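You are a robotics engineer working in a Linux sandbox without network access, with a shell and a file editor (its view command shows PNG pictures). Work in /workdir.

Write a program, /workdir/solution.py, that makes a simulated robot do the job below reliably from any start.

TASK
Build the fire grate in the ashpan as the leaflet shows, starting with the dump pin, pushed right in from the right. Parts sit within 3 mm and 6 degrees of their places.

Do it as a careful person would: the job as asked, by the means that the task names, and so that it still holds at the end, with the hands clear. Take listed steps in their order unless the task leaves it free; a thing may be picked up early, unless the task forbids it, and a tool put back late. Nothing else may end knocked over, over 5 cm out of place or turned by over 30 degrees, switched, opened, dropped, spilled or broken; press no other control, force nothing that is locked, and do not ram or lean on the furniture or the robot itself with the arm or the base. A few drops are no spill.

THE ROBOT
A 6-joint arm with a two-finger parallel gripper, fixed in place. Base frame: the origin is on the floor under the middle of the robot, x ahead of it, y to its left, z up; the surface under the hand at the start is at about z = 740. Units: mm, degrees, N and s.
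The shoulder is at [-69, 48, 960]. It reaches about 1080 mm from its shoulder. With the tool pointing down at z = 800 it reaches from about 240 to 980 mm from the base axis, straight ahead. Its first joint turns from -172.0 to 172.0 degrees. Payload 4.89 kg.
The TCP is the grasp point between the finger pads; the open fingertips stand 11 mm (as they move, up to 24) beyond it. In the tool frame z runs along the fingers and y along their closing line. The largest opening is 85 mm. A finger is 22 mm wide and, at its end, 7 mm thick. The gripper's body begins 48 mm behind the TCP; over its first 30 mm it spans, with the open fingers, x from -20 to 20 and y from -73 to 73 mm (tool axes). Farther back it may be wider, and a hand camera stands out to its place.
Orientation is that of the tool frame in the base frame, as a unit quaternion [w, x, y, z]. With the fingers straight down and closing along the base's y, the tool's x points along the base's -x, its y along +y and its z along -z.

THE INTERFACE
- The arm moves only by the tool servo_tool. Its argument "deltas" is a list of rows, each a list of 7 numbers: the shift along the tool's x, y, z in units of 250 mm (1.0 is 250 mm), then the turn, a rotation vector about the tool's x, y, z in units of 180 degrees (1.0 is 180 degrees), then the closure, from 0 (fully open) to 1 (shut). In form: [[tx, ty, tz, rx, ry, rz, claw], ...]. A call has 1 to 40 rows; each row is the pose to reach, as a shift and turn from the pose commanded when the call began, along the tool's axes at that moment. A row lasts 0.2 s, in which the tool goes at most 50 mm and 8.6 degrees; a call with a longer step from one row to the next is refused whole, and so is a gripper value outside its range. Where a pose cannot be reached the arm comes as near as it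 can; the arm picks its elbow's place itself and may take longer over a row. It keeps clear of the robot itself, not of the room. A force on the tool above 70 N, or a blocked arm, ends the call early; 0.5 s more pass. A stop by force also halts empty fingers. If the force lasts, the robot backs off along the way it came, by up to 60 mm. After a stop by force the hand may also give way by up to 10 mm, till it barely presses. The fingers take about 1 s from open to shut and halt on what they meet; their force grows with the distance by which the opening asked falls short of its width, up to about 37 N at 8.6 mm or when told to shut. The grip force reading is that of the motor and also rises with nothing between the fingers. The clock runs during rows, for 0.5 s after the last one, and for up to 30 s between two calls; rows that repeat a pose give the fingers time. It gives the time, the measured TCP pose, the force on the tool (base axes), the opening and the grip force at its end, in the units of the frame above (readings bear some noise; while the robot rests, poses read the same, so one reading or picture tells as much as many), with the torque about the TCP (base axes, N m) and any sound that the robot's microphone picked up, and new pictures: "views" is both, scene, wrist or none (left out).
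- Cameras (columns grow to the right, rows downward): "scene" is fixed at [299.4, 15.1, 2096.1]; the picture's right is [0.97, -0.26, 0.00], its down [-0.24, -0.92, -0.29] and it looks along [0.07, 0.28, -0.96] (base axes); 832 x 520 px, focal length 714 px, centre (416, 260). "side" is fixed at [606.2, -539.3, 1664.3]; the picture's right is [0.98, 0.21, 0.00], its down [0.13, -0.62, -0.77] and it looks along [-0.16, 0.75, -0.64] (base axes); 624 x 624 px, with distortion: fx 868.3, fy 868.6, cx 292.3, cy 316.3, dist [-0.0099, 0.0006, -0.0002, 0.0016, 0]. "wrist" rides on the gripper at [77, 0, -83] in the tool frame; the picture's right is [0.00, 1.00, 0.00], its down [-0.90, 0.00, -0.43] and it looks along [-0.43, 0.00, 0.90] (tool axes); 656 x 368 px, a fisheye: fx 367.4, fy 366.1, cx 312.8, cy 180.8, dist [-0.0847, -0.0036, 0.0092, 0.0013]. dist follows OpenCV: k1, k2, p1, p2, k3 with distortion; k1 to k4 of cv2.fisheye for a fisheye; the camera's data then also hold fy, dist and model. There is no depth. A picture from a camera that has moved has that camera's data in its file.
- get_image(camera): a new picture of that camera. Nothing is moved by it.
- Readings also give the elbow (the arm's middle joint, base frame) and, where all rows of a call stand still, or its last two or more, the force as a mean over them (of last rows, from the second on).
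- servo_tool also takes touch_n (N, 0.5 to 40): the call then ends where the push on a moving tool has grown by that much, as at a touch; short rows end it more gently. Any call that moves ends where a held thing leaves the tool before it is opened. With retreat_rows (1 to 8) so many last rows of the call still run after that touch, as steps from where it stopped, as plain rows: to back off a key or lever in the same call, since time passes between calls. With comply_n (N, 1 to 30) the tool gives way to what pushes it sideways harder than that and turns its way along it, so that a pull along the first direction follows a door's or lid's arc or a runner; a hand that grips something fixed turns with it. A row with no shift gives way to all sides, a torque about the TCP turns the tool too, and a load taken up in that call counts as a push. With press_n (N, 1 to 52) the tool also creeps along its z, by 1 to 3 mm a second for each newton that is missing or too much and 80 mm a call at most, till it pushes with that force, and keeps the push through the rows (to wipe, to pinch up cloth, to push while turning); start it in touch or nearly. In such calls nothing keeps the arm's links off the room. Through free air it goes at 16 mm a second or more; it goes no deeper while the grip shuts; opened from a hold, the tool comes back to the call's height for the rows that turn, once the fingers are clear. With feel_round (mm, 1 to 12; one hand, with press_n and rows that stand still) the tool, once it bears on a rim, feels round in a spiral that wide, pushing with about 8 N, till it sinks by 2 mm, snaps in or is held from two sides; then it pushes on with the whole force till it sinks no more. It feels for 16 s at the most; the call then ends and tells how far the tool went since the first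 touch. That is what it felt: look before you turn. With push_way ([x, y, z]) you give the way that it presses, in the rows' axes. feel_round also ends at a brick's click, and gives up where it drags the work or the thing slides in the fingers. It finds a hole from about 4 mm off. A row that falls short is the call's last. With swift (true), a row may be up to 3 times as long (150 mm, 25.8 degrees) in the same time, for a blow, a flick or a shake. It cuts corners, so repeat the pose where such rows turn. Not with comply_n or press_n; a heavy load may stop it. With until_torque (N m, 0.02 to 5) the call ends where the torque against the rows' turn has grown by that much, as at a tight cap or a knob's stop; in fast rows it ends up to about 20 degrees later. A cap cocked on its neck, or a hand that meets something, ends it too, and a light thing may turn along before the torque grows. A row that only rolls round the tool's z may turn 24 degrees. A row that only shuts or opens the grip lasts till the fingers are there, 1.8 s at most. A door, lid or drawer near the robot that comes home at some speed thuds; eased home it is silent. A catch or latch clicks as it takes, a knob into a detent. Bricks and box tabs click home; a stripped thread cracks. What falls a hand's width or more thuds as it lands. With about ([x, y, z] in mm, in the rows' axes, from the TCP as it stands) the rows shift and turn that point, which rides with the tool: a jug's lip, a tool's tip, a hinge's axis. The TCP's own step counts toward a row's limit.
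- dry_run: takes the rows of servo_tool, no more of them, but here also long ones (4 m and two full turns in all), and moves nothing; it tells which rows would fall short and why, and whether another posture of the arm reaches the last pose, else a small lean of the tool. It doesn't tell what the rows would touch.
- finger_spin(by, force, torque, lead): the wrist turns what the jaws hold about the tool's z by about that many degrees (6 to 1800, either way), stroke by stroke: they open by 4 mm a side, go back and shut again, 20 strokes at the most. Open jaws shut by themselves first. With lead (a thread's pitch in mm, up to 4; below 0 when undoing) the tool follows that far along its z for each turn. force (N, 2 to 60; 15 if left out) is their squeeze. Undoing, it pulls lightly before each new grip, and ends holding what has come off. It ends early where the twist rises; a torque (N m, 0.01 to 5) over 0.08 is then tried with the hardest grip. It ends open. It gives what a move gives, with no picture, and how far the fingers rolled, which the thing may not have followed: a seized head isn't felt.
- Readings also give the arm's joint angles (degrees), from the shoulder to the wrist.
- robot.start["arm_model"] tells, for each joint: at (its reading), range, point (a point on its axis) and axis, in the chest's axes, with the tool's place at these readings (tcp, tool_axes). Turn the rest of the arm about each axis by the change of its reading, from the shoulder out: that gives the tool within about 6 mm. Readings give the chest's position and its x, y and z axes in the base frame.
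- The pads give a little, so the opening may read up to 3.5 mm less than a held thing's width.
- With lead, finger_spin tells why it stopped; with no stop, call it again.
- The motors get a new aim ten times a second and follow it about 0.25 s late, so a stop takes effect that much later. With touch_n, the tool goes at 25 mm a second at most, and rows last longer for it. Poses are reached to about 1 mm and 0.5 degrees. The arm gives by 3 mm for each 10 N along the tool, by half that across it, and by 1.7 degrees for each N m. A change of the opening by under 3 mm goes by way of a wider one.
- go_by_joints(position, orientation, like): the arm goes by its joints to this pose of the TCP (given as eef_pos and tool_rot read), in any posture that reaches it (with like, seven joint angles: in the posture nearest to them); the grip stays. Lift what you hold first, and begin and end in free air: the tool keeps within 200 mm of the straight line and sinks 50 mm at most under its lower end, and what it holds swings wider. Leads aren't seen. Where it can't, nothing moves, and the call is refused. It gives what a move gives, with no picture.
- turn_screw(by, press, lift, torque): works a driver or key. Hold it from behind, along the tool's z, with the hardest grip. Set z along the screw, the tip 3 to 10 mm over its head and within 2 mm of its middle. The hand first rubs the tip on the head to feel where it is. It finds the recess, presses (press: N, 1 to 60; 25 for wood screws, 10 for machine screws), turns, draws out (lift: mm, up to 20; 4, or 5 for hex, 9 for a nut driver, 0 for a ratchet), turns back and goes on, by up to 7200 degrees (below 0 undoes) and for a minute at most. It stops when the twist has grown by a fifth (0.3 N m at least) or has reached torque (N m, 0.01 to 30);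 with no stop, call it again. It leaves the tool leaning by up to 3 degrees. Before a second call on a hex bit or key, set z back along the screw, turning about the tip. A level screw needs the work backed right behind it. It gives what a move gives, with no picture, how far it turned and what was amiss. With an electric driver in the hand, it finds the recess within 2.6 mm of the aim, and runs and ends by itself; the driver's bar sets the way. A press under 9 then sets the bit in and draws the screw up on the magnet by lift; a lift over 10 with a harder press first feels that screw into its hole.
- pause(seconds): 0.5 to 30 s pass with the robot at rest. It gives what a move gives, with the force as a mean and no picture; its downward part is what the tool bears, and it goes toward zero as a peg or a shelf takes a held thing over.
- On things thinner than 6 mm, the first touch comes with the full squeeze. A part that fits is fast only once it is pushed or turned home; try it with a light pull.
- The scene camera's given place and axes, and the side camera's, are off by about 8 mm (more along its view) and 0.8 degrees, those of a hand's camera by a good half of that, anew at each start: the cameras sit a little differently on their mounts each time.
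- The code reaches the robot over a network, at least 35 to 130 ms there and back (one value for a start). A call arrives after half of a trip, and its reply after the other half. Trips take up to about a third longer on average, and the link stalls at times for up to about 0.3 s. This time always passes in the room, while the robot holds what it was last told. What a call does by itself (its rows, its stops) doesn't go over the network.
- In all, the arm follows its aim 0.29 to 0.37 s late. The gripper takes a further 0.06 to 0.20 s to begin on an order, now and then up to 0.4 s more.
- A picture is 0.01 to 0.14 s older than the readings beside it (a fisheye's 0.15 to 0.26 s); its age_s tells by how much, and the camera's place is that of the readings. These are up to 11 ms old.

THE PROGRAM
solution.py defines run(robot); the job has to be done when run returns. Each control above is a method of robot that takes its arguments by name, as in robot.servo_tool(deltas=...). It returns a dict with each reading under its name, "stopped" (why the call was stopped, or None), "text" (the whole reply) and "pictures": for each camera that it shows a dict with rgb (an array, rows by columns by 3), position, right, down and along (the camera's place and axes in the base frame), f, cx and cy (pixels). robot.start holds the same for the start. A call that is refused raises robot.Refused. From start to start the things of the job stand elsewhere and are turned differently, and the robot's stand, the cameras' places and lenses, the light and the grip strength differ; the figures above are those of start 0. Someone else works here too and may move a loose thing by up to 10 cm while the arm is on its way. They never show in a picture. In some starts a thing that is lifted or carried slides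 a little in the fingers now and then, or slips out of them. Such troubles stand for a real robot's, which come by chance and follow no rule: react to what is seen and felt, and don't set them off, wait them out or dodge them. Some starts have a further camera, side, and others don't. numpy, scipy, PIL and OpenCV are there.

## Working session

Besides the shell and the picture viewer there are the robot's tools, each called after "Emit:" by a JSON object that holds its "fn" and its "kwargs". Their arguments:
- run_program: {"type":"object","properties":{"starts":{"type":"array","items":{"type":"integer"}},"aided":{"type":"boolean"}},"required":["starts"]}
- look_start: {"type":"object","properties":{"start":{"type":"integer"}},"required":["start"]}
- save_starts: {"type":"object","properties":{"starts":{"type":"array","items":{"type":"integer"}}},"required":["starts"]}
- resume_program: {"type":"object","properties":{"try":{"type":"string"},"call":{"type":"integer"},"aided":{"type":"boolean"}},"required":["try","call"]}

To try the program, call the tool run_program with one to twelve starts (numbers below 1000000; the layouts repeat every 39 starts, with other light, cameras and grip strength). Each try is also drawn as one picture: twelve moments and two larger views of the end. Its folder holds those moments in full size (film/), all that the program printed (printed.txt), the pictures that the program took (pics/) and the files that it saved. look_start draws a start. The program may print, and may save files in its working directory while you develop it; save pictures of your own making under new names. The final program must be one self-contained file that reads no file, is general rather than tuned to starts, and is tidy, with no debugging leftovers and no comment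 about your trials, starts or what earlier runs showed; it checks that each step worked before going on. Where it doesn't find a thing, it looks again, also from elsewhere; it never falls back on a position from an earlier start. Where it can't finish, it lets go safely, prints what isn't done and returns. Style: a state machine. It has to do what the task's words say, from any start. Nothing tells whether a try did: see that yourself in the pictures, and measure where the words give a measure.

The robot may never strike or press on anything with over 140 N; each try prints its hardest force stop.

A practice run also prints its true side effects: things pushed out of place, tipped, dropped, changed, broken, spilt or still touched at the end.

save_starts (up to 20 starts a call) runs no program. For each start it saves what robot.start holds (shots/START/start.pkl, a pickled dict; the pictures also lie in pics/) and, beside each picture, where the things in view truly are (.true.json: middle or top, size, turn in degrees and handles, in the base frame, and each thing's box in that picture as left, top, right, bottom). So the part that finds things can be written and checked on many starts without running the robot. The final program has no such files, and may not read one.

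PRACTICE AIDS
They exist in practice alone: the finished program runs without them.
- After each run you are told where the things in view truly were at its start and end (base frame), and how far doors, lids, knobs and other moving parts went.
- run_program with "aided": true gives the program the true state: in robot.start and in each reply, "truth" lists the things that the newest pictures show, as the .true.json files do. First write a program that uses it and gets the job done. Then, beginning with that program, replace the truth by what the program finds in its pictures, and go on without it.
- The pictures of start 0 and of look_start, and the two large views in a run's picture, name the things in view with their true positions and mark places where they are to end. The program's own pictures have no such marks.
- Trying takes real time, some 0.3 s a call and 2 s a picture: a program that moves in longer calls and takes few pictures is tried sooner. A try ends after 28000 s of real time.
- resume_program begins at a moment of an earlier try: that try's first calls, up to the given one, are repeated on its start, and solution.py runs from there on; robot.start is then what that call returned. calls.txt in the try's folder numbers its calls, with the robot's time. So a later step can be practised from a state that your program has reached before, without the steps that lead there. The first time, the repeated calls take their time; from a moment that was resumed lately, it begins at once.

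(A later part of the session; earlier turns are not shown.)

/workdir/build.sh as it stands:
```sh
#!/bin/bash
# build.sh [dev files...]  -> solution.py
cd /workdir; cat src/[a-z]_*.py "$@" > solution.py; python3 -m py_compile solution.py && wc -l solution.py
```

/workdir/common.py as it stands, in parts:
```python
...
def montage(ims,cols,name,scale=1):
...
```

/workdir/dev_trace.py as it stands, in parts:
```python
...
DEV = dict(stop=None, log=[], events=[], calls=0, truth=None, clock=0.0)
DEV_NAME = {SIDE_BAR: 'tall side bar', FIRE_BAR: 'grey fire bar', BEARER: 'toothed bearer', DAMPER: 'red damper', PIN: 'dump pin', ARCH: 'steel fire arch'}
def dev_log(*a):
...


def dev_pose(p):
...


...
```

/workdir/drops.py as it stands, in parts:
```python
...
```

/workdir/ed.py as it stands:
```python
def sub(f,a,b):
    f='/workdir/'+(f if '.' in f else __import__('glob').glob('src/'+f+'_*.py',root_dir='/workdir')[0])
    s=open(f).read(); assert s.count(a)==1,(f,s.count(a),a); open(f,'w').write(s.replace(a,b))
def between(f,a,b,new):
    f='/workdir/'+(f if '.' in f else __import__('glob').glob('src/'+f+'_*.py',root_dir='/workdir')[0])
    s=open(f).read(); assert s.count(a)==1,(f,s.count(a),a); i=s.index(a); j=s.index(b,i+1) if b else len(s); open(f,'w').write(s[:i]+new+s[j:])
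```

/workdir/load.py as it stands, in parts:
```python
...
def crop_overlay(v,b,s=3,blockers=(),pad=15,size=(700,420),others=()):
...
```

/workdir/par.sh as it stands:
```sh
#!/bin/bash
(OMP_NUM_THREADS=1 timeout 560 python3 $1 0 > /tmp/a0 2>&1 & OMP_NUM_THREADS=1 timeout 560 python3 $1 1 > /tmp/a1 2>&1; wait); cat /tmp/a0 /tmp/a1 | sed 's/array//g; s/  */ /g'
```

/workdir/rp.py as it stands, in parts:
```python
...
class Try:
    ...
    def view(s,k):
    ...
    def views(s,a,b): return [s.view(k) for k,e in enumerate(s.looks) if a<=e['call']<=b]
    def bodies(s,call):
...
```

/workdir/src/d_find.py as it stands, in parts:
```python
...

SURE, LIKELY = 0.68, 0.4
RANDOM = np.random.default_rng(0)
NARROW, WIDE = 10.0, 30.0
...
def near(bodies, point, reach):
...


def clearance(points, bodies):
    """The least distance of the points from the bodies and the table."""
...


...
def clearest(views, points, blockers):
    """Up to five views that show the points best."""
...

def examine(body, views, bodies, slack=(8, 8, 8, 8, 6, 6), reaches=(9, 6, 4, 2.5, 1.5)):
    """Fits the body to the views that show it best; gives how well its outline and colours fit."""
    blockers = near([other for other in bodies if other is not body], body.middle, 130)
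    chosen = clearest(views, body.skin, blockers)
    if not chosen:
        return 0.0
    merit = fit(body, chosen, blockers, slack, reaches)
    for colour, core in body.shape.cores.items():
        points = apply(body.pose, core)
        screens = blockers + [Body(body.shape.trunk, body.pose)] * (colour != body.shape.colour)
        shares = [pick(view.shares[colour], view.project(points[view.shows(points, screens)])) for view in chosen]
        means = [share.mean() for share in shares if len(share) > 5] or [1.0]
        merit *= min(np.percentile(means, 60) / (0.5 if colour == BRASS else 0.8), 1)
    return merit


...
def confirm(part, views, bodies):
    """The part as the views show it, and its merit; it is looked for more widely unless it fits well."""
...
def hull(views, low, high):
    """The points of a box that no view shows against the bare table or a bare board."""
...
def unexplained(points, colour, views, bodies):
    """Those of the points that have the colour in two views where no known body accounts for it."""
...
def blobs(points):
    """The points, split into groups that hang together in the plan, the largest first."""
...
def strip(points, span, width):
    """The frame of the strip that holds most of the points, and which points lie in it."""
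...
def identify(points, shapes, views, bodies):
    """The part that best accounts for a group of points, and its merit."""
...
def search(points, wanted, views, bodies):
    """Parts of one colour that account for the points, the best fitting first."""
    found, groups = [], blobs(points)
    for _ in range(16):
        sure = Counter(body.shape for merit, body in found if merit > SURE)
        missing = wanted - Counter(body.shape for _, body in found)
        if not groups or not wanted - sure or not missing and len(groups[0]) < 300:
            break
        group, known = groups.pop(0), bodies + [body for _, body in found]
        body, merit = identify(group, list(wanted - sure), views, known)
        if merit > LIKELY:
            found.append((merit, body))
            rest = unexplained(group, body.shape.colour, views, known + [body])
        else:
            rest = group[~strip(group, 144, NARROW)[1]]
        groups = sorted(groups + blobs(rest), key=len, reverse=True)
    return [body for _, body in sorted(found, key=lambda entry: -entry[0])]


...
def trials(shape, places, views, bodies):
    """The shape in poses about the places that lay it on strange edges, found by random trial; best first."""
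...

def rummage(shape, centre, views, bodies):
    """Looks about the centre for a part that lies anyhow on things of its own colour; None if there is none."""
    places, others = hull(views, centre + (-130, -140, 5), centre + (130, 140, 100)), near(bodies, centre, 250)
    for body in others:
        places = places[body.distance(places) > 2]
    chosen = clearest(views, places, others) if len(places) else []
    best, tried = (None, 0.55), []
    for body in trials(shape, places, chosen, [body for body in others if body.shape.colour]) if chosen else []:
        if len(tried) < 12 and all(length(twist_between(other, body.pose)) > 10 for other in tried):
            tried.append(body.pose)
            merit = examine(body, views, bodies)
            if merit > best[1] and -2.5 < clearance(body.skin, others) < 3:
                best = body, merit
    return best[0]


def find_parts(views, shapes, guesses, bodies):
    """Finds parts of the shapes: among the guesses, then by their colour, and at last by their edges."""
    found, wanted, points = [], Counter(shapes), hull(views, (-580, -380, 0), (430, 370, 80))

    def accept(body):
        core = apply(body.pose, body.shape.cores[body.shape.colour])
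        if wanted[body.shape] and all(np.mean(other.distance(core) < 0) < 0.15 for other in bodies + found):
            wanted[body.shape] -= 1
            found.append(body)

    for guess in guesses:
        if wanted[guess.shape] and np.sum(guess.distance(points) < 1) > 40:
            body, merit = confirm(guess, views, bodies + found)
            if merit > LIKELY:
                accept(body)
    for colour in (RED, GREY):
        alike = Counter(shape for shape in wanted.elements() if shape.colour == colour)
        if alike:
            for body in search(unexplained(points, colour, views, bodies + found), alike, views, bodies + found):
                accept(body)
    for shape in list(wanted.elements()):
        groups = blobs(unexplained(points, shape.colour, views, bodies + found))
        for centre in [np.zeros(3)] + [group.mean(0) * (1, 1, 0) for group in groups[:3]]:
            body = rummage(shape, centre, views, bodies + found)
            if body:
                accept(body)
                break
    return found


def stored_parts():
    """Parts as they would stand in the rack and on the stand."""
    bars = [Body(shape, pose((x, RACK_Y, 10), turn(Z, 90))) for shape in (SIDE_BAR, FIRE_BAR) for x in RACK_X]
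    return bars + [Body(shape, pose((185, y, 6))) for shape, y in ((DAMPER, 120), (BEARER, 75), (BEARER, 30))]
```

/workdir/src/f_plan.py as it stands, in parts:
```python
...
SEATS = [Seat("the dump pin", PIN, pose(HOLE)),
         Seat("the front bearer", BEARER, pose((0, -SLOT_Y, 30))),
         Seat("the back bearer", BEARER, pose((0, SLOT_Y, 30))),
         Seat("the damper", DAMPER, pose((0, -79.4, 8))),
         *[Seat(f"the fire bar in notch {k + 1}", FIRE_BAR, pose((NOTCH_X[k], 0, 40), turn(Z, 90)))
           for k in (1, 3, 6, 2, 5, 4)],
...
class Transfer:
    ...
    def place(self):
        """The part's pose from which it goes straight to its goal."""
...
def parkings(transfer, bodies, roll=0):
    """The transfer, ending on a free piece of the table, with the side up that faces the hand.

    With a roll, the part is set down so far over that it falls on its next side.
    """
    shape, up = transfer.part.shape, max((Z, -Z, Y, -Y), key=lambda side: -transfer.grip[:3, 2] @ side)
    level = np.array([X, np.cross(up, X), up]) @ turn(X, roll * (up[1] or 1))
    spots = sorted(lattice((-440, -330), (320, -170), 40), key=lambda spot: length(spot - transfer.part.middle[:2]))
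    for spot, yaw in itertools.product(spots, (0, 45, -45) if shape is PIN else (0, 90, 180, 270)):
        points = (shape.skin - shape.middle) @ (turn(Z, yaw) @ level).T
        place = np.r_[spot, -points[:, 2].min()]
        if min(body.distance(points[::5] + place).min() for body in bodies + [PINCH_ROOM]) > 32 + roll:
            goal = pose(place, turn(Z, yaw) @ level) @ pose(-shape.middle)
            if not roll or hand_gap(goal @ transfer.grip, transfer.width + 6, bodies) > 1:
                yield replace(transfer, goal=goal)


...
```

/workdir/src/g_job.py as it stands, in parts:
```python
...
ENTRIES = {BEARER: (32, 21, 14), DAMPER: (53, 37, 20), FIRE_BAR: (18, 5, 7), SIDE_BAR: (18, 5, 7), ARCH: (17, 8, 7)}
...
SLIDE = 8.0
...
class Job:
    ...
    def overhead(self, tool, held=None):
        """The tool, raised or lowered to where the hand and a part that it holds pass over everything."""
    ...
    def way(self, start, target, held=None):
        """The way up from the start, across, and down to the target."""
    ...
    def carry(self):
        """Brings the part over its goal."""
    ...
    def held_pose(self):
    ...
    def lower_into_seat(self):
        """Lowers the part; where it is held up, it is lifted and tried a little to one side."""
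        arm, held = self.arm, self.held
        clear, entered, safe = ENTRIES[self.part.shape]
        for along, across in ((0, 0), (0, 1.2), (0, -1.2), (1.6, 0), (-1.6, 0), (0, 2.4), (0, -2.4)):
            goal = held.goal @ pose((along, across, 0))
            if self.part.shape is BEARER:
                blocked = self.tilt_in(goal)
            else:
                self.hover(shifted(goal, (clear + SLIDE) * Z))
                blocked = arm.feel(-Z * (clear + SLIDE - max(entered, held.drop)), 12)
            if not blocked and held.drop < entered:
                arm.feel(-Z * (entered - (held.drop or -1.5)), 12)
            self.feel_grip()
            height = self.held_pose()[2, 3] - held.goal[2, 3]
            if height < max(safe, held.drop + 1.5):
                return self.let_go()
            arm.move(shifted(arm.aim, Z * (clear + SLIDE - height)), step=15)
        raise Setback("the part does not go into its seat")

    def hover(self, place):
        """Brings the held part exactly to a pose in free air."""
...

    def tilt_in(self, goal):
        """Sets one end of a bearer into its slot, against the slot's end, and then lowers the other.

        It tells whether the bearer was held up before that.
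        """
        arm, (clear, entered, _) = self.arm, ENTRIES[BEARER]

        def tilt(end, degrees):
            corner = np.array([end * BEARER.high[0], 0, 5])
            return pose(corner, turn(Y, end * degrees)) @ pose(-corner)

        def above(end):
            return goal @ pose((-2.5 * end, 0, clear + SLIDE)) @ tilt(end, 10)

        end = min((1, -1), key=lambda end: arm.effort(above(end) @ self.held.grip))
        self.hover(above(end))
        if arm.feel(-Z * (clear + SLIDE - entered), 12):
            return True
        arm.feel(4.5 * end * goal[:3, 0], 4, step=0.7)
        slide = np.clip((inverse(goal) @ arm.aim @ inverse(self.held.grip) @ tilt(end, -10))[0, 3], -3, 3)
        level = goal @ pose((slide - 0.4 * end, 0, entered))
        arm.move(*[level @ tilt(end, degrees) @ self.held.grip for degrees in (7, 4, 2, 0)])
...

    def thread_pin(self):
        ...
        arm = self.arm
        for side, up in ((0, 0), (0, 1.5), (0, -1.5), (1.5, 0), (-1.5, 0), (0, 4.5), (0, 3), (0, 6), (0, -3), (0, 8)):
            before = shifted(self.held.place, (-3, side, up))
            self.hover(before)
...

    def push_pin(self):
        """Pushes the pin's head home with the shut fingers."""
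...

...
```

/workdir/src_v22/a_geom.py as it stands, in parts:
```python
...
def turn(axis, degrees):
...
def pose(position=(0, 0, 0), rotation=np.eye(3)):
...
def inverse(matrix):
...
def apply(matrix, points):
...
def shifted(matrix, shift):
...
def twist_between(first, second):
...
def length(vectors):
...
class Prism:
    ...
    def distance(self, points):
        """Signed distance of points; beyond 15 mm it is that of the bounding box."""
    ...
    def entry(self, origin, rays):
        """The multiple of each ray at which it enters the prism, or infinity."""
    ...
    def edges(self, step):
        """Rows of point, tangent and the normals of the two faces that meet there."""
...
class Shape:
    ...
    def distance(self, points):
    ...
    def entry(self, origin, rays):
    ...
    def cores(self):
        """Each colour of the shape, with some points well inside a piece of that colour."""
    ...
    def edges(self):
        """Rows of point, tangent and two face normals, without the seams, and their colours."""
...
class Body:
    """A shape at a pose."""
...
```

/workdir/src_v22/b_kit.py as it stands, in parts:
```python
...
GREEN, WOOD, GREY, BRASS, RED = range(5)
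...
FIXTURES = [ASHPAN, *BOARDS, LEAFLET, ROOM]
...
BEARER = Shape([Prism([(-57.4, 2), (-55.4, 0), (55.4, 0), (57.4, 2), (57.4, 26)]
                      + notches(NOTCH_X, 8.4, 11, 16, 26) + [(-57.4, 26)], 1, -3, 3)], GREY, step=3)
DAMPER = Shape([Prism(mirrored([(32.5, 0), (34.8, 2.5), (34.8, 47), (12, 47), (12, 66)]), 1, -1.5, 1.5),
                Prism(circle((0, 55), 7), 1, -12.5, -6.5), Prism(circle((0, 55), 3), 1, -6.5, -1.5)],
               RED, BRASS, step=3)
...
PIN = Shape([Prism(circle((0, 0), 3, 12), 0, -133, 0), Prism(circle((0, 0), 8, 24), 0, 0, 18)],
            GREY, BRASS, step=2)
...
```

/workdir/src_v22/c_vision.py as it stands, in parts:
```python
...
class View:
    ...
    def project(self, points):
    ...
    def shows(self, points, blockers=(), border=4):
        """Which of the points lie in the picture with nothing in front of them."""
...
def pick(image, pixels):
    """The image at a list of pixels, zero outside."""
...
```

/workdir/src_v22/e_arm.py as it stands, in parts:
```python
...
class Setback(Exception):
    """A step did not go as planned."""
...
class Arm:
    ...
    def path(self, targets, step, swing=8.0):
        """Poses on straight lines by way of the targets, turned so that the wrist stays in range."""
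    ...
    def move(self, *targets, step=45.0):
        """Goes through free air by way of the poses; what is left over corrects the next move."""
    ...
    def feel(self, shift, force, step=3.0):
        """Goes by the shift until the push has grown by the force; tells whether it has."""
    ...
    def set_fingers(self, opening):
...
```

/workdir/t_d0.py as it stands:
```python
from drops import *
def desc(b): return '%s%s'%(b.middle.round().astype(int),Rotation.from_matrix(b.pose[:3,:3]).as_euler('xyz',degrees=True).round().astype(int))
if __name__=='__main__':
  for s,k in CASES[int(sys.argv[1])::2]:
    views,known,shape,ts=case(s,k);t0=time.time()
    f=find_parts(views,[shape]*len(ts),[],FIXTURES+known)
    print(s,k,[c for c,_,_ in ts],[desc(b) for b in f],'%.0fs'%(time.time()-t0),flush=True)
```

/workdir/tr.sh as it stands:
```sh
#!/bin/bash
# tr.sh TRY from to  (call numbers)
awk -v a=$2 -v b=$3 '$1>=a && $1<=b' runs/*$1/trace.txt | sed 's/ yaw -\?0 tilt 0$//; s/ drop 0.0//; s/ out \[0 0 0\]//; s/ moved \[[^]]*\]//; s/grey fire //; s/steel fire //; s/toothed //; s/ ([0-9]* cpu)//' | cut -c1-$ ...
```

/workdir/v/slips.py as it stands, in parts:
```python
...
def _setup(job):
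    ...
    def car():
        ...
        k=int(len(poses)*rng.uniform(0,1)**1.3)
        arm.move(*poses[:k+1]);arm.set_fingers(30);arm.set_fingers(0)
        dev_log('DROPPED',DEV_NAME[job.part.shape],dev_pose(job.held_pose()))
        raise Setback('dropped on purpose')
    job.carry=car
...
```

View /workdir/o.png

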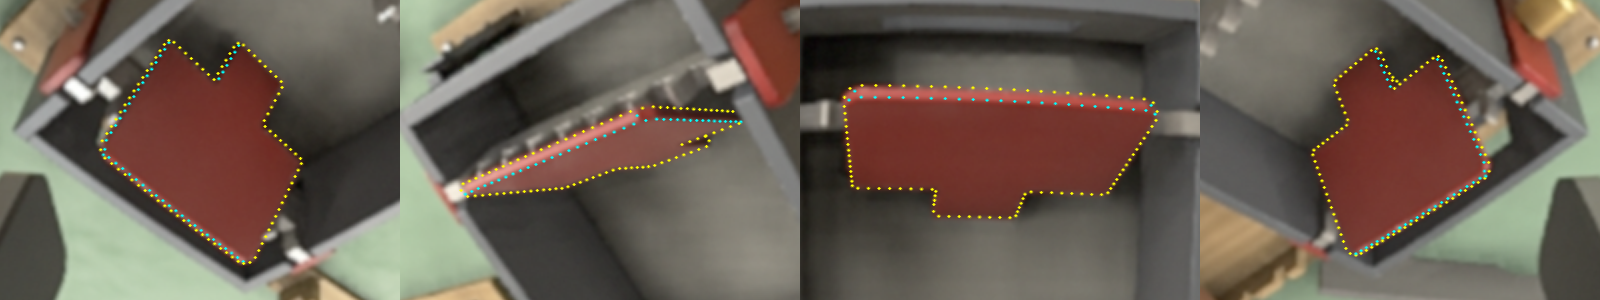

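```bash
cd /workdir && cat > e3.py <<'EOF'
from ed import *
sub('d','''        screens = blockers + [Body(body.shape.trunk, body.pose)] * (colour != body.shape.colour)
        shares = [pick(view.shares[colour], view.project(points[view.shows(points, screens)])) for view in chosen]
        means = [share.mean() for share in shares if len(share) > 5] or [1.0]
        merit *= min(np.percentile(means, 60) / (0.5 if colour == BRASS else 0.8), 1)
''','''        screens = blockers + [Body(body.shape.trunk, body.pose)] * (colour == BRASS)
        shares = [pick(view.shares[colour], view.project(points[view.shows(points, screens)])) for view in chosen]
        match = np.percentile([share.mean() for share in shares if len(share) > 5] or [1.0], 60)
        if colour == BRASS:
            merit *= 1 - max(1 - match / 0.5, 0) * min(sum(map(len, shares)) / 80, 1)
        else:
            merit *= min(match / 0.8, 1)
''')
sub('d','''    """Parts of one colour that account for the points, the best fitting first."""''','''    """Parts of one colour that account for the points, each with its merit."""''')
sub('d','''        sure = Counter(body.shape for merit, body in found if merit > SURE)
        missing = wanted - Counter(body.shape for _, body in found)
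''','''        sure = Counter(body.shape for body, merit in found if merit > SURE)
        missing = wanted - Counter(body.shape for body, _ in found)
''')
sub('d','''bodies + [body for _, body in found]''','''bodies + [body for body, _ in found]''')
sub('d','''            found.append((merit, body))''','''            found.append((body, merit))''')
sub('d','''    return [body for _, body in sorted(found, key=lambda entry: -entry[0])]''','''    return found''')
between('d','def rummage(','def stored_parts','''def rummage(shape, centre, views, bodies):
    """Looks about the centre for a part that lies anyhow on other things; gives fits with their merits."""
    places, others = hull(views, centre + (-130, -140, 5), centre + (130, 140, 100)), near(bodies, centre, 250)
    for body in others:
        places = places[body.distance(places) > 2]
    chosen, tried = clearest(views, places, others) if len(places) else [], []
    for body in trials(shape, places, chosen, [body for body in others if body.shape.colour]) if chosen else []:
        if len(tried) < 12 and all(length(twist_between(other, body.pose)) > 10 for other in tried):
            tried.append(body.pose)
            merit = examine(body, views, bodies)
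            if merit > 0.55 and -2.5 < clearance(body.skin, others) < 3:
                yield body, merit


def find_parts(views, shapes, guesses, bodies):
    """Finds parts of the shapes: among the guesses, then by their colour, and at last by their edges."""
    known, wanted, fits = list(bodies), Counter(shapes), []
    points = hull(views, (-580, -380, 0), (430, 370, 80))

    def accept(least):
        for body, merit in sorted(fits, key=lambda entry: -entry[1]):
            core = apply(body.pose, body.shape.cores[body.shape.colour])
            if merit > least and wanted[body.shape] and all(np.mean(other.distance(core) < 1) < 0.15 for other in known):
                wanted[body.shape] -= 1
                known.append(body)

    for guess in guesses:
        if wanted[guess.shape] and np.sum(guess.distance(points) < 1) > 40:
            fits.append(confirm(guess, views, known))
            accept(SURE)
    for colour in (RED, GREY):
        alike = Counter(shape for shape in wanted.elements() if shape.colour == colour)
        if alike:
            fits += search(unexplained(points, colour, views, known), alike, views, known)
            accept(SURE)
    for shape in +wanted:
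        groups = blobs(unexplained(points, shape.colour, views, known))
        for centre in [group.mean(0) * (1, 1, 0) for group in groups[:3]] + [np.zeros(3)]:
            if wanted[shape]:
                fits += rummage(shape, centre, views, known)
                accept(SURE)
    accept(LIKELY)
    return known[len(bodies):]


''')
sub('f','turn(X, roll * (up[1] or 1))','turn(X, -roll * (up[1] or 1))')
# damper
sub('g','''            if self.part.shape is BEARER:
                blocked = self.tilt_in(goal)
            else:
                self.hover(shifted(goal, (clear + SLIDE) * Z))
                blocked = arm.feel(-Z * (clear + SLIDE - max(entered, held.drop)), 12)
            if not blocked and held.drop < entered:
                arm.feel(-Z * (entered - (held.drop or -1.5)), 12)
''','''            blocked = {BEARER: self.tilt_in, DAMPER: self.lean_in}.get(self.part.shape, self.sink_in)(goal)
            if not blocked and held.drop < entered:
                self.lower(held.drop or -1.5, 12)
''')
sub('g','''    def tilt_in(self, goal):
        """Sets one end of a bearer into its slot, against the slot's end, and then lowers the other.

        It tells whether the bearer was held up before that.
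        """
''','''    def lower(self, height, force, step=3.0):
        """Lowers the held part to a height above its goal; tells whether it was held up."""
        now = (self.arm.aim @ inverse(self.held.grip))[2, 3] - self.held.goal[2, 3]
        return self.arm.feel(Z * (height - now), force, step)

    # The three ways to start a part into its seat; each tells whether it was held up.

    def sink_in(self, goal):
        clear, entered, _ = ENTRIES[self.part.shape]
        self.hover(shifted(goal, (clear + SLIDE) * Z))
        return self.lower(max(entered, self.held.drop), 12)

    def lean_in(self, goal):
        """Sets the damper on its guides, then lays it against the wall, where it stands over their slot."""
        clear, entered, _ = ENTRIES[DAMPER]
        self.hover(shifted(goal, (0, -3.2, clear + SLIDE)))
        self.lower(entered + 3, 4, step=1.5)
        self.arm.move(shifted(self.arm.aim, 3 * Z))
        self.arm.feel(4.5 * Y, 3, step=0.7)
        return self.lower(entered - 2, 12)

    def tilt_in(self, goal):
        """Sets one end of a bearer into its slot, against the slot's end, and then lowers the other."""
''')
# pin
sub('g','''        for side, up in ((0, 0), (0, 1.5), (0, -1.5), (1.5, 0), (-1.5, 0), (0, 4.5), (0, 3), (0, 6), (0, -3), (0, 8)):
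''','''        for count, (side, up) in enumerate([(0, 0), (0, 0), (0, 1.5), (1.5, 0), (-1.5, 0), (0, -1.5), (0, 3), (0, 4.5)]):
            if count == 1:
                self.level_pin()
''')
sub('g','''    def push_pin(self):''','''    def level_pin(self):
        """Rests the pin's tip on the wall's cap, which lifts it if it has sagged in the fingers."""
        resting = shifted(self.held.place, (-15, 0, 32))
        self.hover(shifted(resting, (22, 0, 22)))
        self.hover(shifted(resting, 22 * Z))
        self.arm.feel(-22 * Z, 6)
        self.hover(shifted(resting, (15, 0, 4)))

    def push_pin(self):''')
sub('v/slips.py','arm.set_fingers(30)','arm.set_fingers(held.width+20)')
EOF
python3 e3.py; cat > t2.py <<'EOF'
from drops import *
from t_d0 import desc
names=[os.path.basename(d) for d in sorted(glob.glob('runs/02[0-3]_*')) if os.path.exists(d+'/events.pkl')]
r0=rummage;cnt=[0]
def rum(*a): cnt[0]+=1;return r0(*a)
find_parts.__globals__['rummage']=rum
for n in names[int(sys.argv[1])::2][:9]:
    T=Try(n);end=T.states[2]['call'];views=T.views(0,end)[-13:];loose,_,_=T.bodies(end+1);t0=time.time();cnt[0]=0
    f=find_parts(views,[s.shape for s in SEATS],stored_parts(),FIXTURES)
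    tr={tuple(np.round(t['centre'])):t for v in views for t in v.e['truth'] if t['name'] in SHAPE_OF}
    err=[min([length(apply(inverse(T.kit),c)-b.middle) for c,t in tr.items() if SHAPE_OF[t['name']] is b.shape]+[999]) for b in f]
    print(n,len(f),'max err %.1f'%max(err),'rummages',cnt[0],'%.0fs'%(time.time()-t0),flush=True)
EOF
./par.sh t2.py
```

```text
021_start123 13 max err 1.1 rummages 4 28s
021_start145 13 max err 1.4 rummages 0 5s
021_start55 13 max err 1.5 rummages 4 29s
021_start66 13 max err 1.9 rummages 1 11s
021_start74 13 max err 1.2 rummages 0 7s
022_start40 13 max err 2.3 rummages 4 41s
022_start44 13 max err 1.7 rummages 0 6s
022_start48 13 max err 1.2 rummages 0 5s
022_start51 13 max err 1.0 rummages 0 6s
021_start130 13 max err 1.5 rummages 0 5s
021_start47 13 max err 2.3 rummages 4 23s
021_start64 13 max err 1.6 rummages 5 40s
021_start72 13 max err 1.8 rummages 4 24s
021_start77 13 max err 1.3 rummages 0 6s
022_start42 12 max err 1.3 rummages 8 61s
022_start46 13 max err 1.5 rummages 0 6s
022_start49 13 max err 2.3 rummages 0 6s
022_start53 13 max err 2.1 rummages 4 34s
```

```bash
cd /workdir && python3 - <<'EOF'
from ed import *
sub('d','''            fits += search(unexplained(points, colour, views, known), alike, views, known)
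            accept(SURE)
''','''            fits += search(unexplained(points, colour, views, known), alike, views, known)
            accept(GOOD)
''')
sub('d','''                fits += rummage(shape, centre, views, known)
                accept(SURE)
''','''                fits += rummage(shape, centre, views, known)
                accept(GOOD)
''')
sub('d','SURE, LIKELY = 0.68, 0.4','SURE, GOOD, LIKELY = 0.68, 0.6, 0.4')
EOF
cat > t1.py <<'EOF'
from drops import *
from t_d0 import desc
T=Try('022_start42');end=T.states[2]['call'];views=T.views(0,end)[-13:];loose,_,_=T.bodies(end+1)
known=FIXTURES+loose;print(len(loose))
l2,_,_=T.bodies(T.states[6]['call']+1);pin=[b for b in l2 if b.shape is PIN][0];print(desc(pin),examine(Body(PIN,pin.pose),views,known),clearance(pin.skin,known))
pts=hull(views,(-580,-380,0),(430,370,80));u=unexplained(pts,GREY,views,known);G=blobs(u);print(len(u),[(len(g),g.mean(0).round(),np.ptp(g,axis=0).round()) for g in G],np.sum(pin.distance(u)<3))
for g in G:
    if np.sum(pin.distance(g)<3)>5:
        b,m=identify(g,[PIN],views,known);print(b and desc(b),m,dict(strip=strip(g,144,NARROW)[0][:3,3]))
        print([(desc(b),round(m,2)) for b,m in rummage(PIN,g.mean(0)*(1,1,0),views,known)])
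montage([crop_overlay(v,pin,2,known,size=(400,300)) for v in clearest(views,pin.skin,known)[:4]],4,'o.png',1)
EOF
python3 t1.py
```

```text
12
[257 -61   6][  0  -2 -42] 0.16971861619110248 0.1605864992515258
951 [(285, array([259., -62.,   6.]), array([106.,  89.,  13.])), (73, array([374.,  93.,  24.]), array([36., 33., 50.])), (46, array([-394.,   30.,   31.]), array([ 79., 106.,  23.])), (46, array([-222.,   88.,   37.]), array([76., 40., 63.])), (39, array([ -1., -74.,  30.]), array([56., 26., 33.])), (26, array([-216.,  -69.,   41.]), array([20., 56., 30.]))] 266
[259 -62   6][  0  -2 -42] 0.20538635396764002 {'strip': array([256.44, -59.82,   5.82])}
[]
```

View /workdir/o.png

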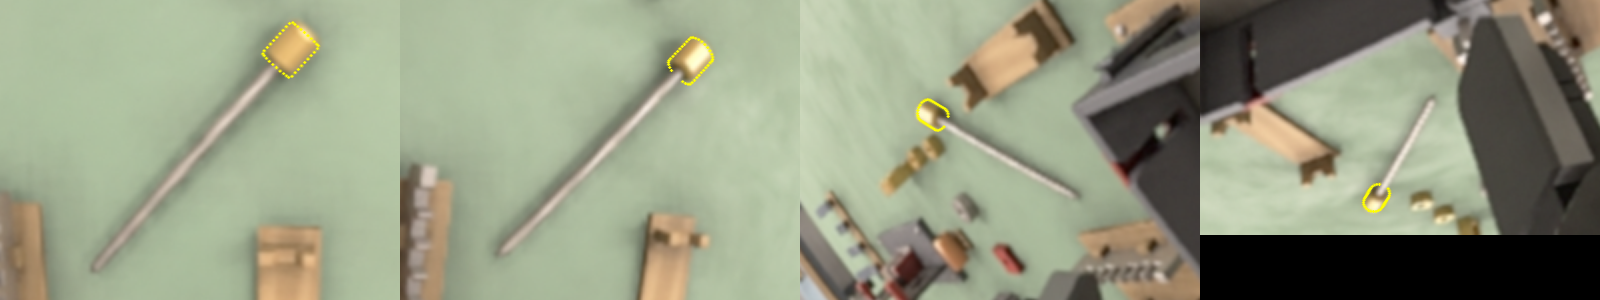

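```bash
cd /workdir && python3 - <<'EOF'
from ed import *
sub('d','''        match = np.percentile([share.mean() for share in shares if len(share) > 5] or [1.0], 60)
        if colour == BRASS:
            merit *= 1 - max(1 - match / 0.5, 0) * min(sum(map(len, shares)) / 80, 1)
        else:
            merit *= min(match / 0.8, 1)
''','''        means = [share.mean() for share in shares if len(share) > 5] or [1.0]
        if colour == BRASS:
            merit *= 1 - max(1 - max(means) / 0.5, 0) * min(sum(map(len, shares)) / 80, 1)
        else:
            merit *= min(np.percentile(means, 60) / 0.8, 1)
''')
EOF
python3 t1.py | head -2; cat > v/only.py <<'EOF'
# scenario: work on chosen seats only, with deliberate drops; the other seats are pretended done
SETBACKS=12
DEV['track']=0
DEV['cap']=2500
def _setup(job):
    rng=np.random.default_rng(int(abs(job.arm.reading[0,3])*10)+SEED)
    todo=[SEATS[k] for k in ONLY];SEATS[:]=[SEATS[0]]*(0 not in ONLY)+todo
    shapes=[s.shape for s in ALL]
    if 0 not in ONLY: job.seated[SEATS[0]]=Body(PIN,pose((0,2000,-100)))
    left=dict(DROPS_OF);carry=job.carry;fp=find_parts
    def find(views,sh,guesses,known):
        return fp(views,list((Counter(shapes)-Counter(b.shape for b in job.seated.values() if b.pose[1,3]<1000)).elements()),guesses,known)
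    globals()['find_parts']=find
    def car():
        arm,held=job.arm,job.held
        k=ALL.index(held.seat) if held.seat else -1
        if not left.get(k) or job.parking: return carry()
        left[k]-=1
        poses=arm.path(job.way(arm.aim,job.overhead(held.place@held.grip,held),held),25)
        n=int(len(poses)*rng.uniform(0.15,1));tool=poses[n]
        arm.move(*poses[:n+1])
        arm.move(shifted(tool,Z*(ROLL>0)*15)@pose(rotation=turn(X,rng.uniform(-1,1)*ROLL)@turn(Y,rng.uniform(-1,1)*ROLL/2)))
        arm.set_fingers(held.width+25);arm.set_fingers(0)
        dev_log('DROPPED',DEV_NAME[job.part.shape],dev_pose(job.held_pose()))
        raise Setback('dropped on purpose')
    job.carry=car
DEV['setup']=_setup
ALL=list(SEATS)
EOF
cat > v/o1.py <<'EOF'
SEED,ROLL,ONLY,DROPS_OF=0,25,[3,12],{3:1,12:1}
EOF
./build.sh dev_trace.py v/only.py v/o1.py
```

```text
12
[257 -61   6][  0  -2 -42] 0.8145191683818305 0.1605864992515258
1972 solution.py
```

Emit:
{"fn": "run_program", "kwargs": {"starts": [85,86,87,88], "aided": true}}

```text
start 85: the program ran to its end; ended at 2754 s after 2504 calls; force stops 0; side effects: none; picture: runs/024_start85/film.png
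truly, at the start (base frame, mm): tall side bar middle [414.0, 598.0, 768.0], turned -45.0 degrees; grey fire bar middle [371.0, 640.0, 764.0], turned -45.0 degrees; grey fire bar middle [349.0, 711.0, 754.0], turned -54.0 degrees; grey fire bar middle [433.0, 736.0, 754.0], turned 134.0 degrees; grey fire bar middle [456.0, 555.0, 764.0], turned -45.0 degrees; grey fire bar middle [546.0, 262.0, 754.0], turned -124.0 degrees; grey fire bar middle [478.0, 372.0, 755.0], turned -64.0 degrees; tall side bar middle [477.0, 534.0, 768.0], turned -45.0 degrees; toothed bearer middle [788.0, 315.0, 759.0], turned -45.0 degrees; toothed bearer middle [820.0, 346.0, 759.0], turned -45.0 degrees; red damper middle [848.0, 374.0, 779.0], turned -45.0 degrees; dump pin middle [771.0, 181.0, 746.0], turned -146.0 degrees; steel fire arch middle [568.0, 653.0, 760.0], turned -24.0 degrees
truly, at the end (base frame, mm): tall side bar middle [414.0, 598.0, 768.0], turned -45.0 degrees; grey fire bar middle [371.0, 640.0, 764.0], turned -45.0 degrees; grey fire bar middle [349.0, 711.0, 754.0], turned -54.0 degrees; grey fire bar middle [433.0, 736.0, 754.0], turned 134.0 degrees; grey fire bar middle [456.0, 555.0, 764.0], turned -45.0 degrees; grey fire bar middle [546.0, 262.0, 754.0], turned -124.0 degrees; grey fire bar middle [478.0, 372.0, 755.0], turned -64.0 degrees; tall side bar middle [477.0, 534.0, 768.0], turned -45.0 degrees; toothed bearer middle [788.0, 315.0, 759.0], turned -45.0 degrees; toothed bearer middle [820.0, 346.0, 759.0], turned -45.0 degrees; red damper middle [576.0, 364.0, 781.0], turned -45.0 degrees; dump pin middle [771.0, 181.0, 746.0], turned -146.0 degrees; steel fire arch middle [222.0, 402.0, 757.0], turned -134.0 degrees; brass hanger nut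 middle [824.0, 117.0, 745.0], turned -45.0 degrees; brass hanger nut middle [859.0, 81.0, 745.0], turned -45.0 degrees; steel centre nut middle [880.0, 138.0, 746.0], turned -45.0 degrees
CARRY: a pose is out of reach
LOCATE: the part is no longer where it was
CARRY: dropped on purpose
GRASP: the fingers do not hold the part
CARRY: the part has slipped out
CARRY: the part has slipped out
CARRY: the part has slipped out
CARRY: the part has slipped out
SET_DOWN: the part has slipped out
SURVEY: call cap
RECOVER: call cap
RECOVER: call cap
Not done: the fire arch is not in its place.
seated 2 setbacks 12 clock 2750.8

start 86: the program ran to its end; ended at 475 s after 362 calls; force stops 0; side effects: hanger nut was pushed out of place; picture: runs/024_start86/film.png
truly, at the start (base frame, mm): tall side bar middle [237.0, 633.0, 768.0], turned -45.0 degrees; grey fire bar middle [294.0, 437.0, 754.0], turned -131.0 degrees; grey fire bar middle [119.0, 720.0, 754.0], turned 71.0 degrees; grey fire bar middle [234.0, 450.0, 754.0], turned 41.0 degrees; grey fire bar middle [339.0, 754.0, 754.0], turned 4.0 degrees; grey fire bar middle [357.0, 348.0, 755.0], turned -64.0 degrees; grey fire bar middle [590.0, 492.0, 743.0], turned -4.0 degrees; tall side bar middle [301.0, 569.0, 768.0], turned -45.0 degrees; toothed bearer middle [612.0, 350.0, 759.0], turned -45.0 degrees; toothed bearer middle [646.0, 380.0, 759.0], turned -45.0 degrees; red damper middle [671.0, 410.0, 779.0], turned -45.0 degrees; dump pin middle [555.0, 336.0, 746.0], turned 154.0 degrees; steel fire arch middle [461.0, 611.0, 760.0], turned 160.0 degrees
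truly, at the end (base frame, mm): tall side bar middle [237.0, 633.0, 768.0], turned -45.0 degrees; grey fire bar middle [294.0, 437.0, 754.0], turned -131.0 degrees; grey fire bar middle [119.0, 720.0, 754.0], turned 71.0 degrees; grey fire bar middle [234.0, 450.0, 754.0], turned 41.0 degrees; grey fire bar middle [339.0, 754.0, 754.0], turned 4.0 degrees; grey fire bar middle [226.0, 311.0, 754.0], turned -45.0 degrees; grey fire bar middle [590.0, 492.0, 743.0], turned -4.0 degrees; tall side bar middle [301.0, 569.0, 768.0], turned -45.0 degrees; toothed bearer middle [612.0, 350.0, 759.0], turned -45.0 degrees; toothed bearer middle [646.0, 380.0, 759.0], turned -45.0 degrees; red damper middle [399.0, 399.0, 781.0], turned -45.0 degrees; dump pin middle [432.0, 423.0, 767.0], turned -45.0 degrees; steel fire arch middle [495.0, 495.0, 818.0], turned 135.0 degrees; fire grate leaflet middle [657.0, 657.0, 873.0], turned -45.0 degrees; red spring buckle middle [788.0, 258.0, 765.0], turned -39.0 degrees; red clamp block middle [742.0, 212.0, 744.0], turned -52.0 degrees
CARRY: dropped on purpose
CARRY: dropped on purpose
VERIFY: a part has left its place
seated 3 setbacks 3 clock 475.1

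start 87: the program ran to its end; ended at 1588 s after 1284 calls; force stops 0; side effects: none; picture: runs/024_start87/film.png
truly, at the start (base frame, mm): tall side bar middle [343.0, 598.0, 768.0], turned -45.0 degrees; grey fire bar middle [446.0, 735.0, 754.0], turned -25.0 degrees; grey fire bar middle [297.0, 686.0, 754.0], turned 132.0 degrees; grey fire bar middle [364.0, 576.0, 764.0], turned -45.0 degrees; grey fire bar middle [509.0, 590.0, 754.0], turned 42.0 degrees; grey fire bar middle [389.0, 354.0, 754.0], turned -141.0 degrees; grey fire bar middle [449.0, 491.0, 764.0], turned -45.0 degrees; tall side bar middle [407.0, 534.0, 768.0], turned -45.0 degrees; toothed bearer middle [718.0, 315.0, 759.0], turned -45.0 degrees; toothed bearer middle [750.0, 346.0, 759.0], turned -45.0 degrees; red damper middle [777.0, 374.0, 779.0], turned -45.0 degrees; dump pin middle [593.0, 253.0, 748.0], turned 30.0 degrees; steel fire arch middle [267.0, 751.0, 760.0], turned -128.0 degrees; brass hanger nut middle [753.0, 117.0, 745.0], turned -45.0 degrees; fire grate leaflet middle [761.0, 593.0, 873.0], turned -44.0 degrees; steel centre nut middle [810.0, 138.0, 746.0], turned -45.0 degrees
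truly, at the end (base frame, mm): tall side bar middle [343.0, 598.0, 768.0], turned -45.0 degrees; grey fire bar middle [435.0, 740.0, 743.0], turned 155.0 degrees; grey fire bar middle [297.0, 686.0, 754.0], turned 132.0 degrees; grey fire bar middle [363.0, 576.0, 764.0], turned -45.0 degrees; grey fire bar middle [514.0, 585.0, 754.0], turned 41.0 degrees; grey fire bar middle [389.0, 354.0, 754.0], turned -141.0 degrees; grey fire bar middle [449.0, 491.0, 764.0], turned -45.0 degrees; tall side bar middle [407.0, 534.0, 768.0], turned -45.0 degrees; toothed bearer middle [718.0, 314.0, 759.0], turned -45.0 degrees; toothed bearer middle [755.0, 341.0, 759.0], turned -45.0 degrees; red damper middle [505.0, 364.0, 781.0], turned -45.0 degrees; dump pin middle [538.0, 388.0, 767.0], turned -45.0 degrees; steel fire arch middle [601.0, 460.0, 818.0], turned -45.0 degrees; fire grate leaflet middle [761.0, 593.0, 873.0], turned -44.0 degrees; brass hanger nut middle [753.0, 117.0, 745.0], turned -45.0 degrees; red clamp block middle [849.0, 177.0, 744.0], turned -52.0 degrees
CARRY: dropped on purpose
LOCATE: the part is no longer where it was
CARRY: dropped on purpose
VERIFY: a part has left its place
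seated 3 setbacks 4 clock 1588.1

start 88: the program ran to its end; ended at 1637 s after 1331 calls; force stops 0; side effects: none; picture: runs/024_start88/film.png
truly, at the start (base frame, mm): tall side bar middle [272.0, 598.0, 768.0], turned -45.0 degrees; grey fire bar middle [209.0, 508.0, 754.0], turned -152.0 degrees; grey fire bar middle [189.0, 674.0, 754.0], turned 157.0 degrees; grey fire bar middle [293.0, 576.0, 764.0], turned -45.0 degrees; grey fire bar middle [287.0, 410.0, 754.0], turned -47.0 degrees; grey fire bar middle [404.0, 328.0, 755.0], turned -95.0 degrees; grey fire bar middle [560.0, 527.0, 754.0], turned -106.0 degrees; tall side bar middle [336.0, 534.0, 768.0], turned -45.0 degrees; toothed bearer middle [647.0, 315.0, 759.0], turned -45.0 degrees; toothed bearer middle [679.0, 346.0, 759.0], turned -45.0 degrees; red damper middle [707.0, 374.0, 779.0], turned -45.0 degrees; dump pin middle [570.0, 165.0, 748.0], turned 116.0 degrees; steel fire arch middle [456.0, 766.0, 760.0], turned -156.0 degrees; fire grate leaflet middle [696.0, 622.0, 873.0], turned -46.0 degrees
truly, at the end (base frame, mm): tall side bar middle [272.0, 598.0, 768.0], turned -45.0 degrees; grey fire bar middle [209.0, 508.0, 754.0], turned -152.0 degrees; grey fire bar middle [189.0, 674.0, 754.0], turned 157.0 degrees; grey fire bar middle [293.0, 576.0, 764.0], turned -45.0 degrees; grey fire bar middle [287.0, 410.0, 754.0], turned -47.0 degrees; grey fire bar middle [404.0, 328.0, 755.0], turned -95.0 degrees; grey fire bar middle [560.0, 527.0, 754.0], turned -106.0 degrees; tall side bar middle [336.0, 534.0, 768.0], turned -45.0 degrees; toothed bearer middle [646.0, 316.0, 759.0], turned -45.0 degrees; toothed bearer middle [679.0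, 346.0, 759.0], turned -45.0 degrees; red damper middle [435.0, 364.0, 781.0], turned -45.0 degrees; dump pin middle [468.0, 388.0, 767.0], turned -45.0 degrees; steel fire arch middle [531.0, 460.0, 818.0], turned 135.0 degrees; fire grate leaflet middle [702.0, 602.0, 873.0], turned -43.0 degrees; red spring buckle middle [824.0, 223.0, 765.0], turned -39.0 degrees; red clamp block middle [778.0, 177.0, 744.0], turned -52.0 degrees
CARRY: dropped on purpose
CARRY: the part has slipped out
GRASP: the fingers met something
CARRY: dropped on purpose
SET_DOWN: the part has slipped out
GRASP: the part is caught, or has slipped out
GRASP: the fingers do not hold the part
VERIFY: a part has left its place
seated 3 setbacks 8 clock 1637.2
```

```bash
cd /workdir; g() { ./tr.sh $1 $2 $3 ${4:-150} | grep -v -e 'CHOOSE' -e ' confirm .* q 0.[6-9]' -e ' cal ' | sed -E 's/(SURVEY seated [0-9]* loose [0-9]*);.*/\1/' ; }; g 024_start85 41 640 | head -60
```

```text
46 50s inspect red damper q 0.78 [185 120 4.4][0 0 0] T-est [0.3 -0.4 1.6]
47 50s LOCATE grip [0 -5.5 75.6][180 0 0] w 14.0 op 28.0 cost 3 goal [0 -79.4 8][0 0 0]
54 64s SETBACK carry a pose is out of reach
57 70s CARRY T-est [0.2 0 1.3]
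61 76s feel 6 [300.6 -190.9 73.8][-180 0 -90] F [0.4 0 -0.6] op 14.0 STOP 
69 83s inspect red damper q 0.02 [313.4 -190 0.4][20 -2 -90] T-est [-15.1 -1.7 -26.6] yaw -0 tilt 78
69 83s SETBACK locate the part is no longer where it was
111 119s SURVEY seated 1 loose 13
117 129s inspect red damper q 0.80 [315.1 -190.9 0.9][76 -1 -90] T-est [0.3 0.1 -0.4] yaw -0 tilt 78
119 129s LOCATE grip [0 18.5 65][180 -45 -90] w 24.0 op 38.0 cost 40 goal [0 -79.4 8][0 0 0] drop 8.0
128 151s CARRY T-est [-0.1 -0.4 -0.5] yaw -1 tilt 2
135 161s feel 4 [-0.2 -64.3 114.7][-180 -45 -90] F [0.4 0.2 0.5] op 24.1 STOP 
154 187s inspect arch q 0.84 [-209.4 113.5 1.8][0 0 21] T-est [-0.7 -0.1 -1.4]
155 187s LOCATE grip [0 0 48.3][180 0 0] w 34.0 op 48.0 cost 4 goal [0 50.1 57.6][0 0 0]
167 209s DROPPED arch [-96.7 71 109.6][-8 6 9]
167 209s SETBACK carry dropped on purpose
209 245s SURVEY seated 2 loose 12
215 253s inspect arch q 0.90 [-120.1 112 39.3][180 -2 30] T-est [0.6 0.3 0.2] yaw -0 tilt 178
221 253s LOCATE grip [-56 0 -9.1][0 0 0] w 34.0 op 48.0 cost 84 goal [-380 -293.8 36][124 0 0] dry 2
230 273s CARRY T-est [0.5 -0.5 0] yaw -0 tilt 124
236 282s feel 6 [-435.3 -286.7 40.9][124 0 0] F [0.4 0.7 -0.7] op 33.8 STOP 
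277 320s SURVEY seated 2 loose 12
284 332s inspect arch q 0.50 [-380 -276.5 17][90 0 1] T-est [0.4 0.2 0] yaw -0 tilt 90
290 332s LOCATE grip [0 25 38.2][-90 0 -180] w 2.1 op 16.1 cost 60 goal [-331.7 -310 7.2][25 0 -90]
296 349s CARRY T-est [-0.2 0.3 0.7] yaw 0 tilt 25
298 353s feel 6 [-326.5 -310.9 51.8][-115 0 90] F [0.6 0.2 1] op 2.7 STOP 
340 392s SURVEY seated 2 loose 12
346 402s inspect arch q 0.56 [-311 -310.8 17][-90 0 110] T-est [0.4 -0.3 0] yaw -0 tilt 90
348 402s LOCATE grip [0 -25 38.2][90 0 180] w 2.1 op 16.1 cost 60 goal [-291.7 -310 7.2][-25 0 90]
356 420s CARRY T-est [-0.2 -0.5 0.8] yaw 0 tilt 25
360 426s feel 6 [-285.7 -308.6 51.8][115 0 -90] F [-0.1 -0.4 0.2] op 2.8 STOP 
401 461s SURVEY seated 2 loose 12
407 470s inspect arch q 0.56 [-267.8 -313.6 17][-90 0 90] T-est [0.1 0.6 0] yaw 0 tilt 90
408 470s LOCATE grip [0 -25 38.2][90 0 180] w 2.1 op 16.1 cost 60 goal [-291.7 -310 7.2][-25 0 90]
421 493s CARRY T-est [-0.4 0.1 0.9] yaw -0 tilt 25
424 498s feel 6 [-285.6 -309.4 51.8][115 0 -90] F [-0.5 0.9 -1] op 3.1 STOP 
465 532s SURVEY seated 2 loose 12
471 541s inspect arch q 0.55 [-280.7 -315.7 17][-90 0 103] T-est [0.4 -0.6 0] yaw 0 tilt 90
473 541s LOCATE grip [0 -25 38.2][90 0 180] w 2.1 op 16.1 cost 60 goal [-251.7 -310 7.2][-25 0 90]
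485 563s CARRY T-est [0.3 0.7 0.1] yaw -0 tilt 25
488 568s feel 6 [-245.7 -310 52.1][115 0 -90] F [-0.1 0.2 0.4] op 2.7 STOP 
529 604s SURVEY seated 2 loose 12
535 613s inspect arch q 0.54 [-228.9 -311.4 17][-90 0 92] T-est [0.1 0 0] yaw -0 tilt 90
537 613s LOCATE grip [0 -25 38.2][90 0 180] w 2.1 op 16.1 cost 60 goal [-291.7 -310 7.2][-25 0 90]
546 628s SETBACK grasp the fingers do not hold the part
588 664s SURVEY seated 2 loose 12
594 672s inspect arch q 0.57 [-307.1 -277.8 17][-90 0 86] T-est [-0.2 0.3 0] yaw 0 tilt 90
597 672s LOCATE grip [0 -25 38.2][-90 0 0] w 2.1 op 16.1 cost 60 goal [-420 -238.3 7.2][-25 0 0]
605 692s CARRY T-est [-0.4 -0.1 0.2] yaw -0 tilt 25
608 697s feel 6 [-420.5 -249.8 63.8][-115 0 0] F [-0.2 -0.2 -1.5] op 2.6 STOP 
```

```bash
cd /workdir && g() { ./tr.sh $1 $2 $3 ${4:-150} | grep -v -e 'CHOOSE' -e ' confirm .* q 0.[6-9]' -e ' cal ' | sed -E 's/(SURVEY seated [0-9]* loose [0-9]*);.*/\1/' ; }; g 024_start86 41 400 | head -40; ls runs/024_start86/ runs/024_start86/film; head -c 600 runs/024_start86/calls.txt
```

```text
47 70s inspect bar q 0.87 [6.3 -150.7 0.3][0 -1 71] T-est [0.2 -0.2 0.7] yaw 0 tilt 1
50 70s LOCATE grip [0 0 36][180 0 180] w 7.0 op 21.0 cost 110 goal [-60 -270 0][0 0 90]
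56 85s CARRY T-est [0.6 -0.3 0.1] yaw -0 tilt 1
59 90s feel 6 [-59.6 -270.2 36.8][180 0 -90] F [0.2 -0.2 -2.1] op 6.9 STOP 
67 98s inspect red damper q 0.79 [185.1 120.3 5.6][0 0 0] T-est [-0.5 0.1 0.4]
69 98s LOCATE grip [0 -5.5 75.6][180 0 180] w 14.0 op 28.0 cost 3 goal [0 -79.4 8][0 0 0]
77 115s DROPPED red damper [58.3 -30.7 107.7][-18 7 -2]
77 115s SETBACK carry dropped on purpose
119 152s SURVEY seated 1 loose 13
125 160s inspect dump pin q 0.85 [101.2 -37.1 8.6][0 -3 -161] T-est [-1.3 -0.5 0] yaw 0 tilt 42
129 160s LOCATE grip [-30 0 21.5][180 0 180] w 6.0 op 20.0 cost 144 goal [340.7 -229.3 8][0 0 45]
141 185s CARRY T-est [0.2 1 -0.6] yaw -0 tilt 44
144 190s feel 6 [319.8 -250.4 28.1][-180 0 -135] F [-0.6 -0.3 1.8] op 6.0 STOP 
153 202s inspect red damper q 0.73 [337.7 -101.1 6.9][-89 -10 -13] T-est [-0.1 0.3 0.3] yaw -0 tilt 90
154 202s LOCATE grip [0 -29.4 57.5][180 60 -90] w 14.0 op 28.0 cost 44 goal [0 -79.4 8][0 0 0]
163 222s CARRY T-est [0 0.1 0.5] yaw 0 tilt 1
170 233s feel 4 [0.4 -112.4 107.6][-180 60 -90] F [0.8 -0.4 0.2] op 12.8 STOP 
188 255s inspect arch q 0.91 [-106.2 108 1][0 0 25] T-est [0.1 0.2 -0.6]
189 255s LOCATE grip [0 0 48.3][180 0 0] w 34.0 op 48.0 cost 4 goal [0 50.1 57.6][0 0 0]
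198 274s DROPPED arch [-93.3 112.3 112.9][21 3 21]
198 274s SETBACK carry dropped on purpose
240 310s SURVEY seated 2 loose 12
246 318s inspect arch q 0.89 [-92.9 90.8 1.3][0 0 45] T-est [0.1 -0.3 -0.9]
247 318s LOCATE grip [0 0 48.3][180 0 0] w 34.0 op 42.0 cost 22 goal [0 50.1 57.6][0 0 0]
254 333s CARRY T-est [0.1 -0.3 -1.9] yaw -0 tilt 1
257 338s feel 12 [1.1 50.3 107.9][-180 0 0] F [0.3 -1.6 5.4] op 34.0 
278 363s inspect red damper q 0.42 [0.4 -79.9 7.9][0 0 0] T-est [-0.2 0 0.1]
278 363s confirm red damper q 0.41 [0.3 -79.9 7.9][0 0 0] T-est [-0.2 0 0.1]
278 363s inspect arch q 0.58 [0.4 50.3 58.3][1 0 0] T-est [-0.4 0.2 0.1]
278 363s SETBACK verify a part has left its place
320 401s SURVEY seated 2 loose 11
327 417s inspect dump pin q 0.87 [340 -229.9 8][-1 -2 45] T-est [2.1 1.2 0.3] yaw 0 tilt 45
328 417s LOCATE grip [14 0 18.1][180 0 180] w 16.0 op 30.0 cost 4 goal [63.3 -45 27][0 0 0]
333 431s CARRY T-est [2.1 0.8 -0.7] yaw -0 tilt 46
340 450s feel 10 [92.9 -45 44.5][180 1 180] F [0.5 -0.2 0.9] op 0.2 STOP 
359 470s inspect red damper q 0.42 [0.3 -80.4 7.7][0 0 0] T-est [-0.1 0.4 0.3]
359 470s confirm red damper q 0.41 [0.2 -80.2 7.7][0 0 0] T-est [-0.1 0.4 0.3]
359 470s inspect arch q 0.62 [0.2 50.4 58.5][1 0 0] T-est [-0.1 0 -0.1]
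359 470s VERIFY 
runs/024_start86/:
calls.txt
events.pkl
film
film.png
pics
printed.txt
solution.py
trace.txt

runs/024_start86/film:
00_0s.png
01_20s.png
02_69s.png
03_92s.png
04_117s.png
05_142s.png
06_180s.png
07_212s.png
08_262s.png
09_326s.png
10_387s.png
11_475s.png
1 0.1 s get_image
2 0.9 s dry_run
3 2.9 s servo_tool
4 3.0 s get_image
5 3.1 s dry_run
6 7.3 s servo_tool
7 7.4 s get_image
8 7.5 s dry_run
9 9.3 s servo_tool
10 9.3 s get_image
11 9.4 s dry_run
12 11.3 s servo_tool
13 11.3 s get_image
14 11.4 s dry_run
15 13.3 s servo_tool
16 13.3 s get_image
17 13.4 s dry_run
18 15.1 s servo_tool
19 15.1 s get_image
20 15.2 s dry_run
21 17.8 s servo_tool
22 17.9 s get_image
23 17.9 s dry_run
24 20.0 s servo_tool
25 20.1 s get_image
26 20.1 s dry_run
27 22.2 s servo_tool
28 22.3 s get_image
29 22.3 s dry_run
30 24.4 s servo_tool
31 24.4 s get_image
32 24.5 s 
```

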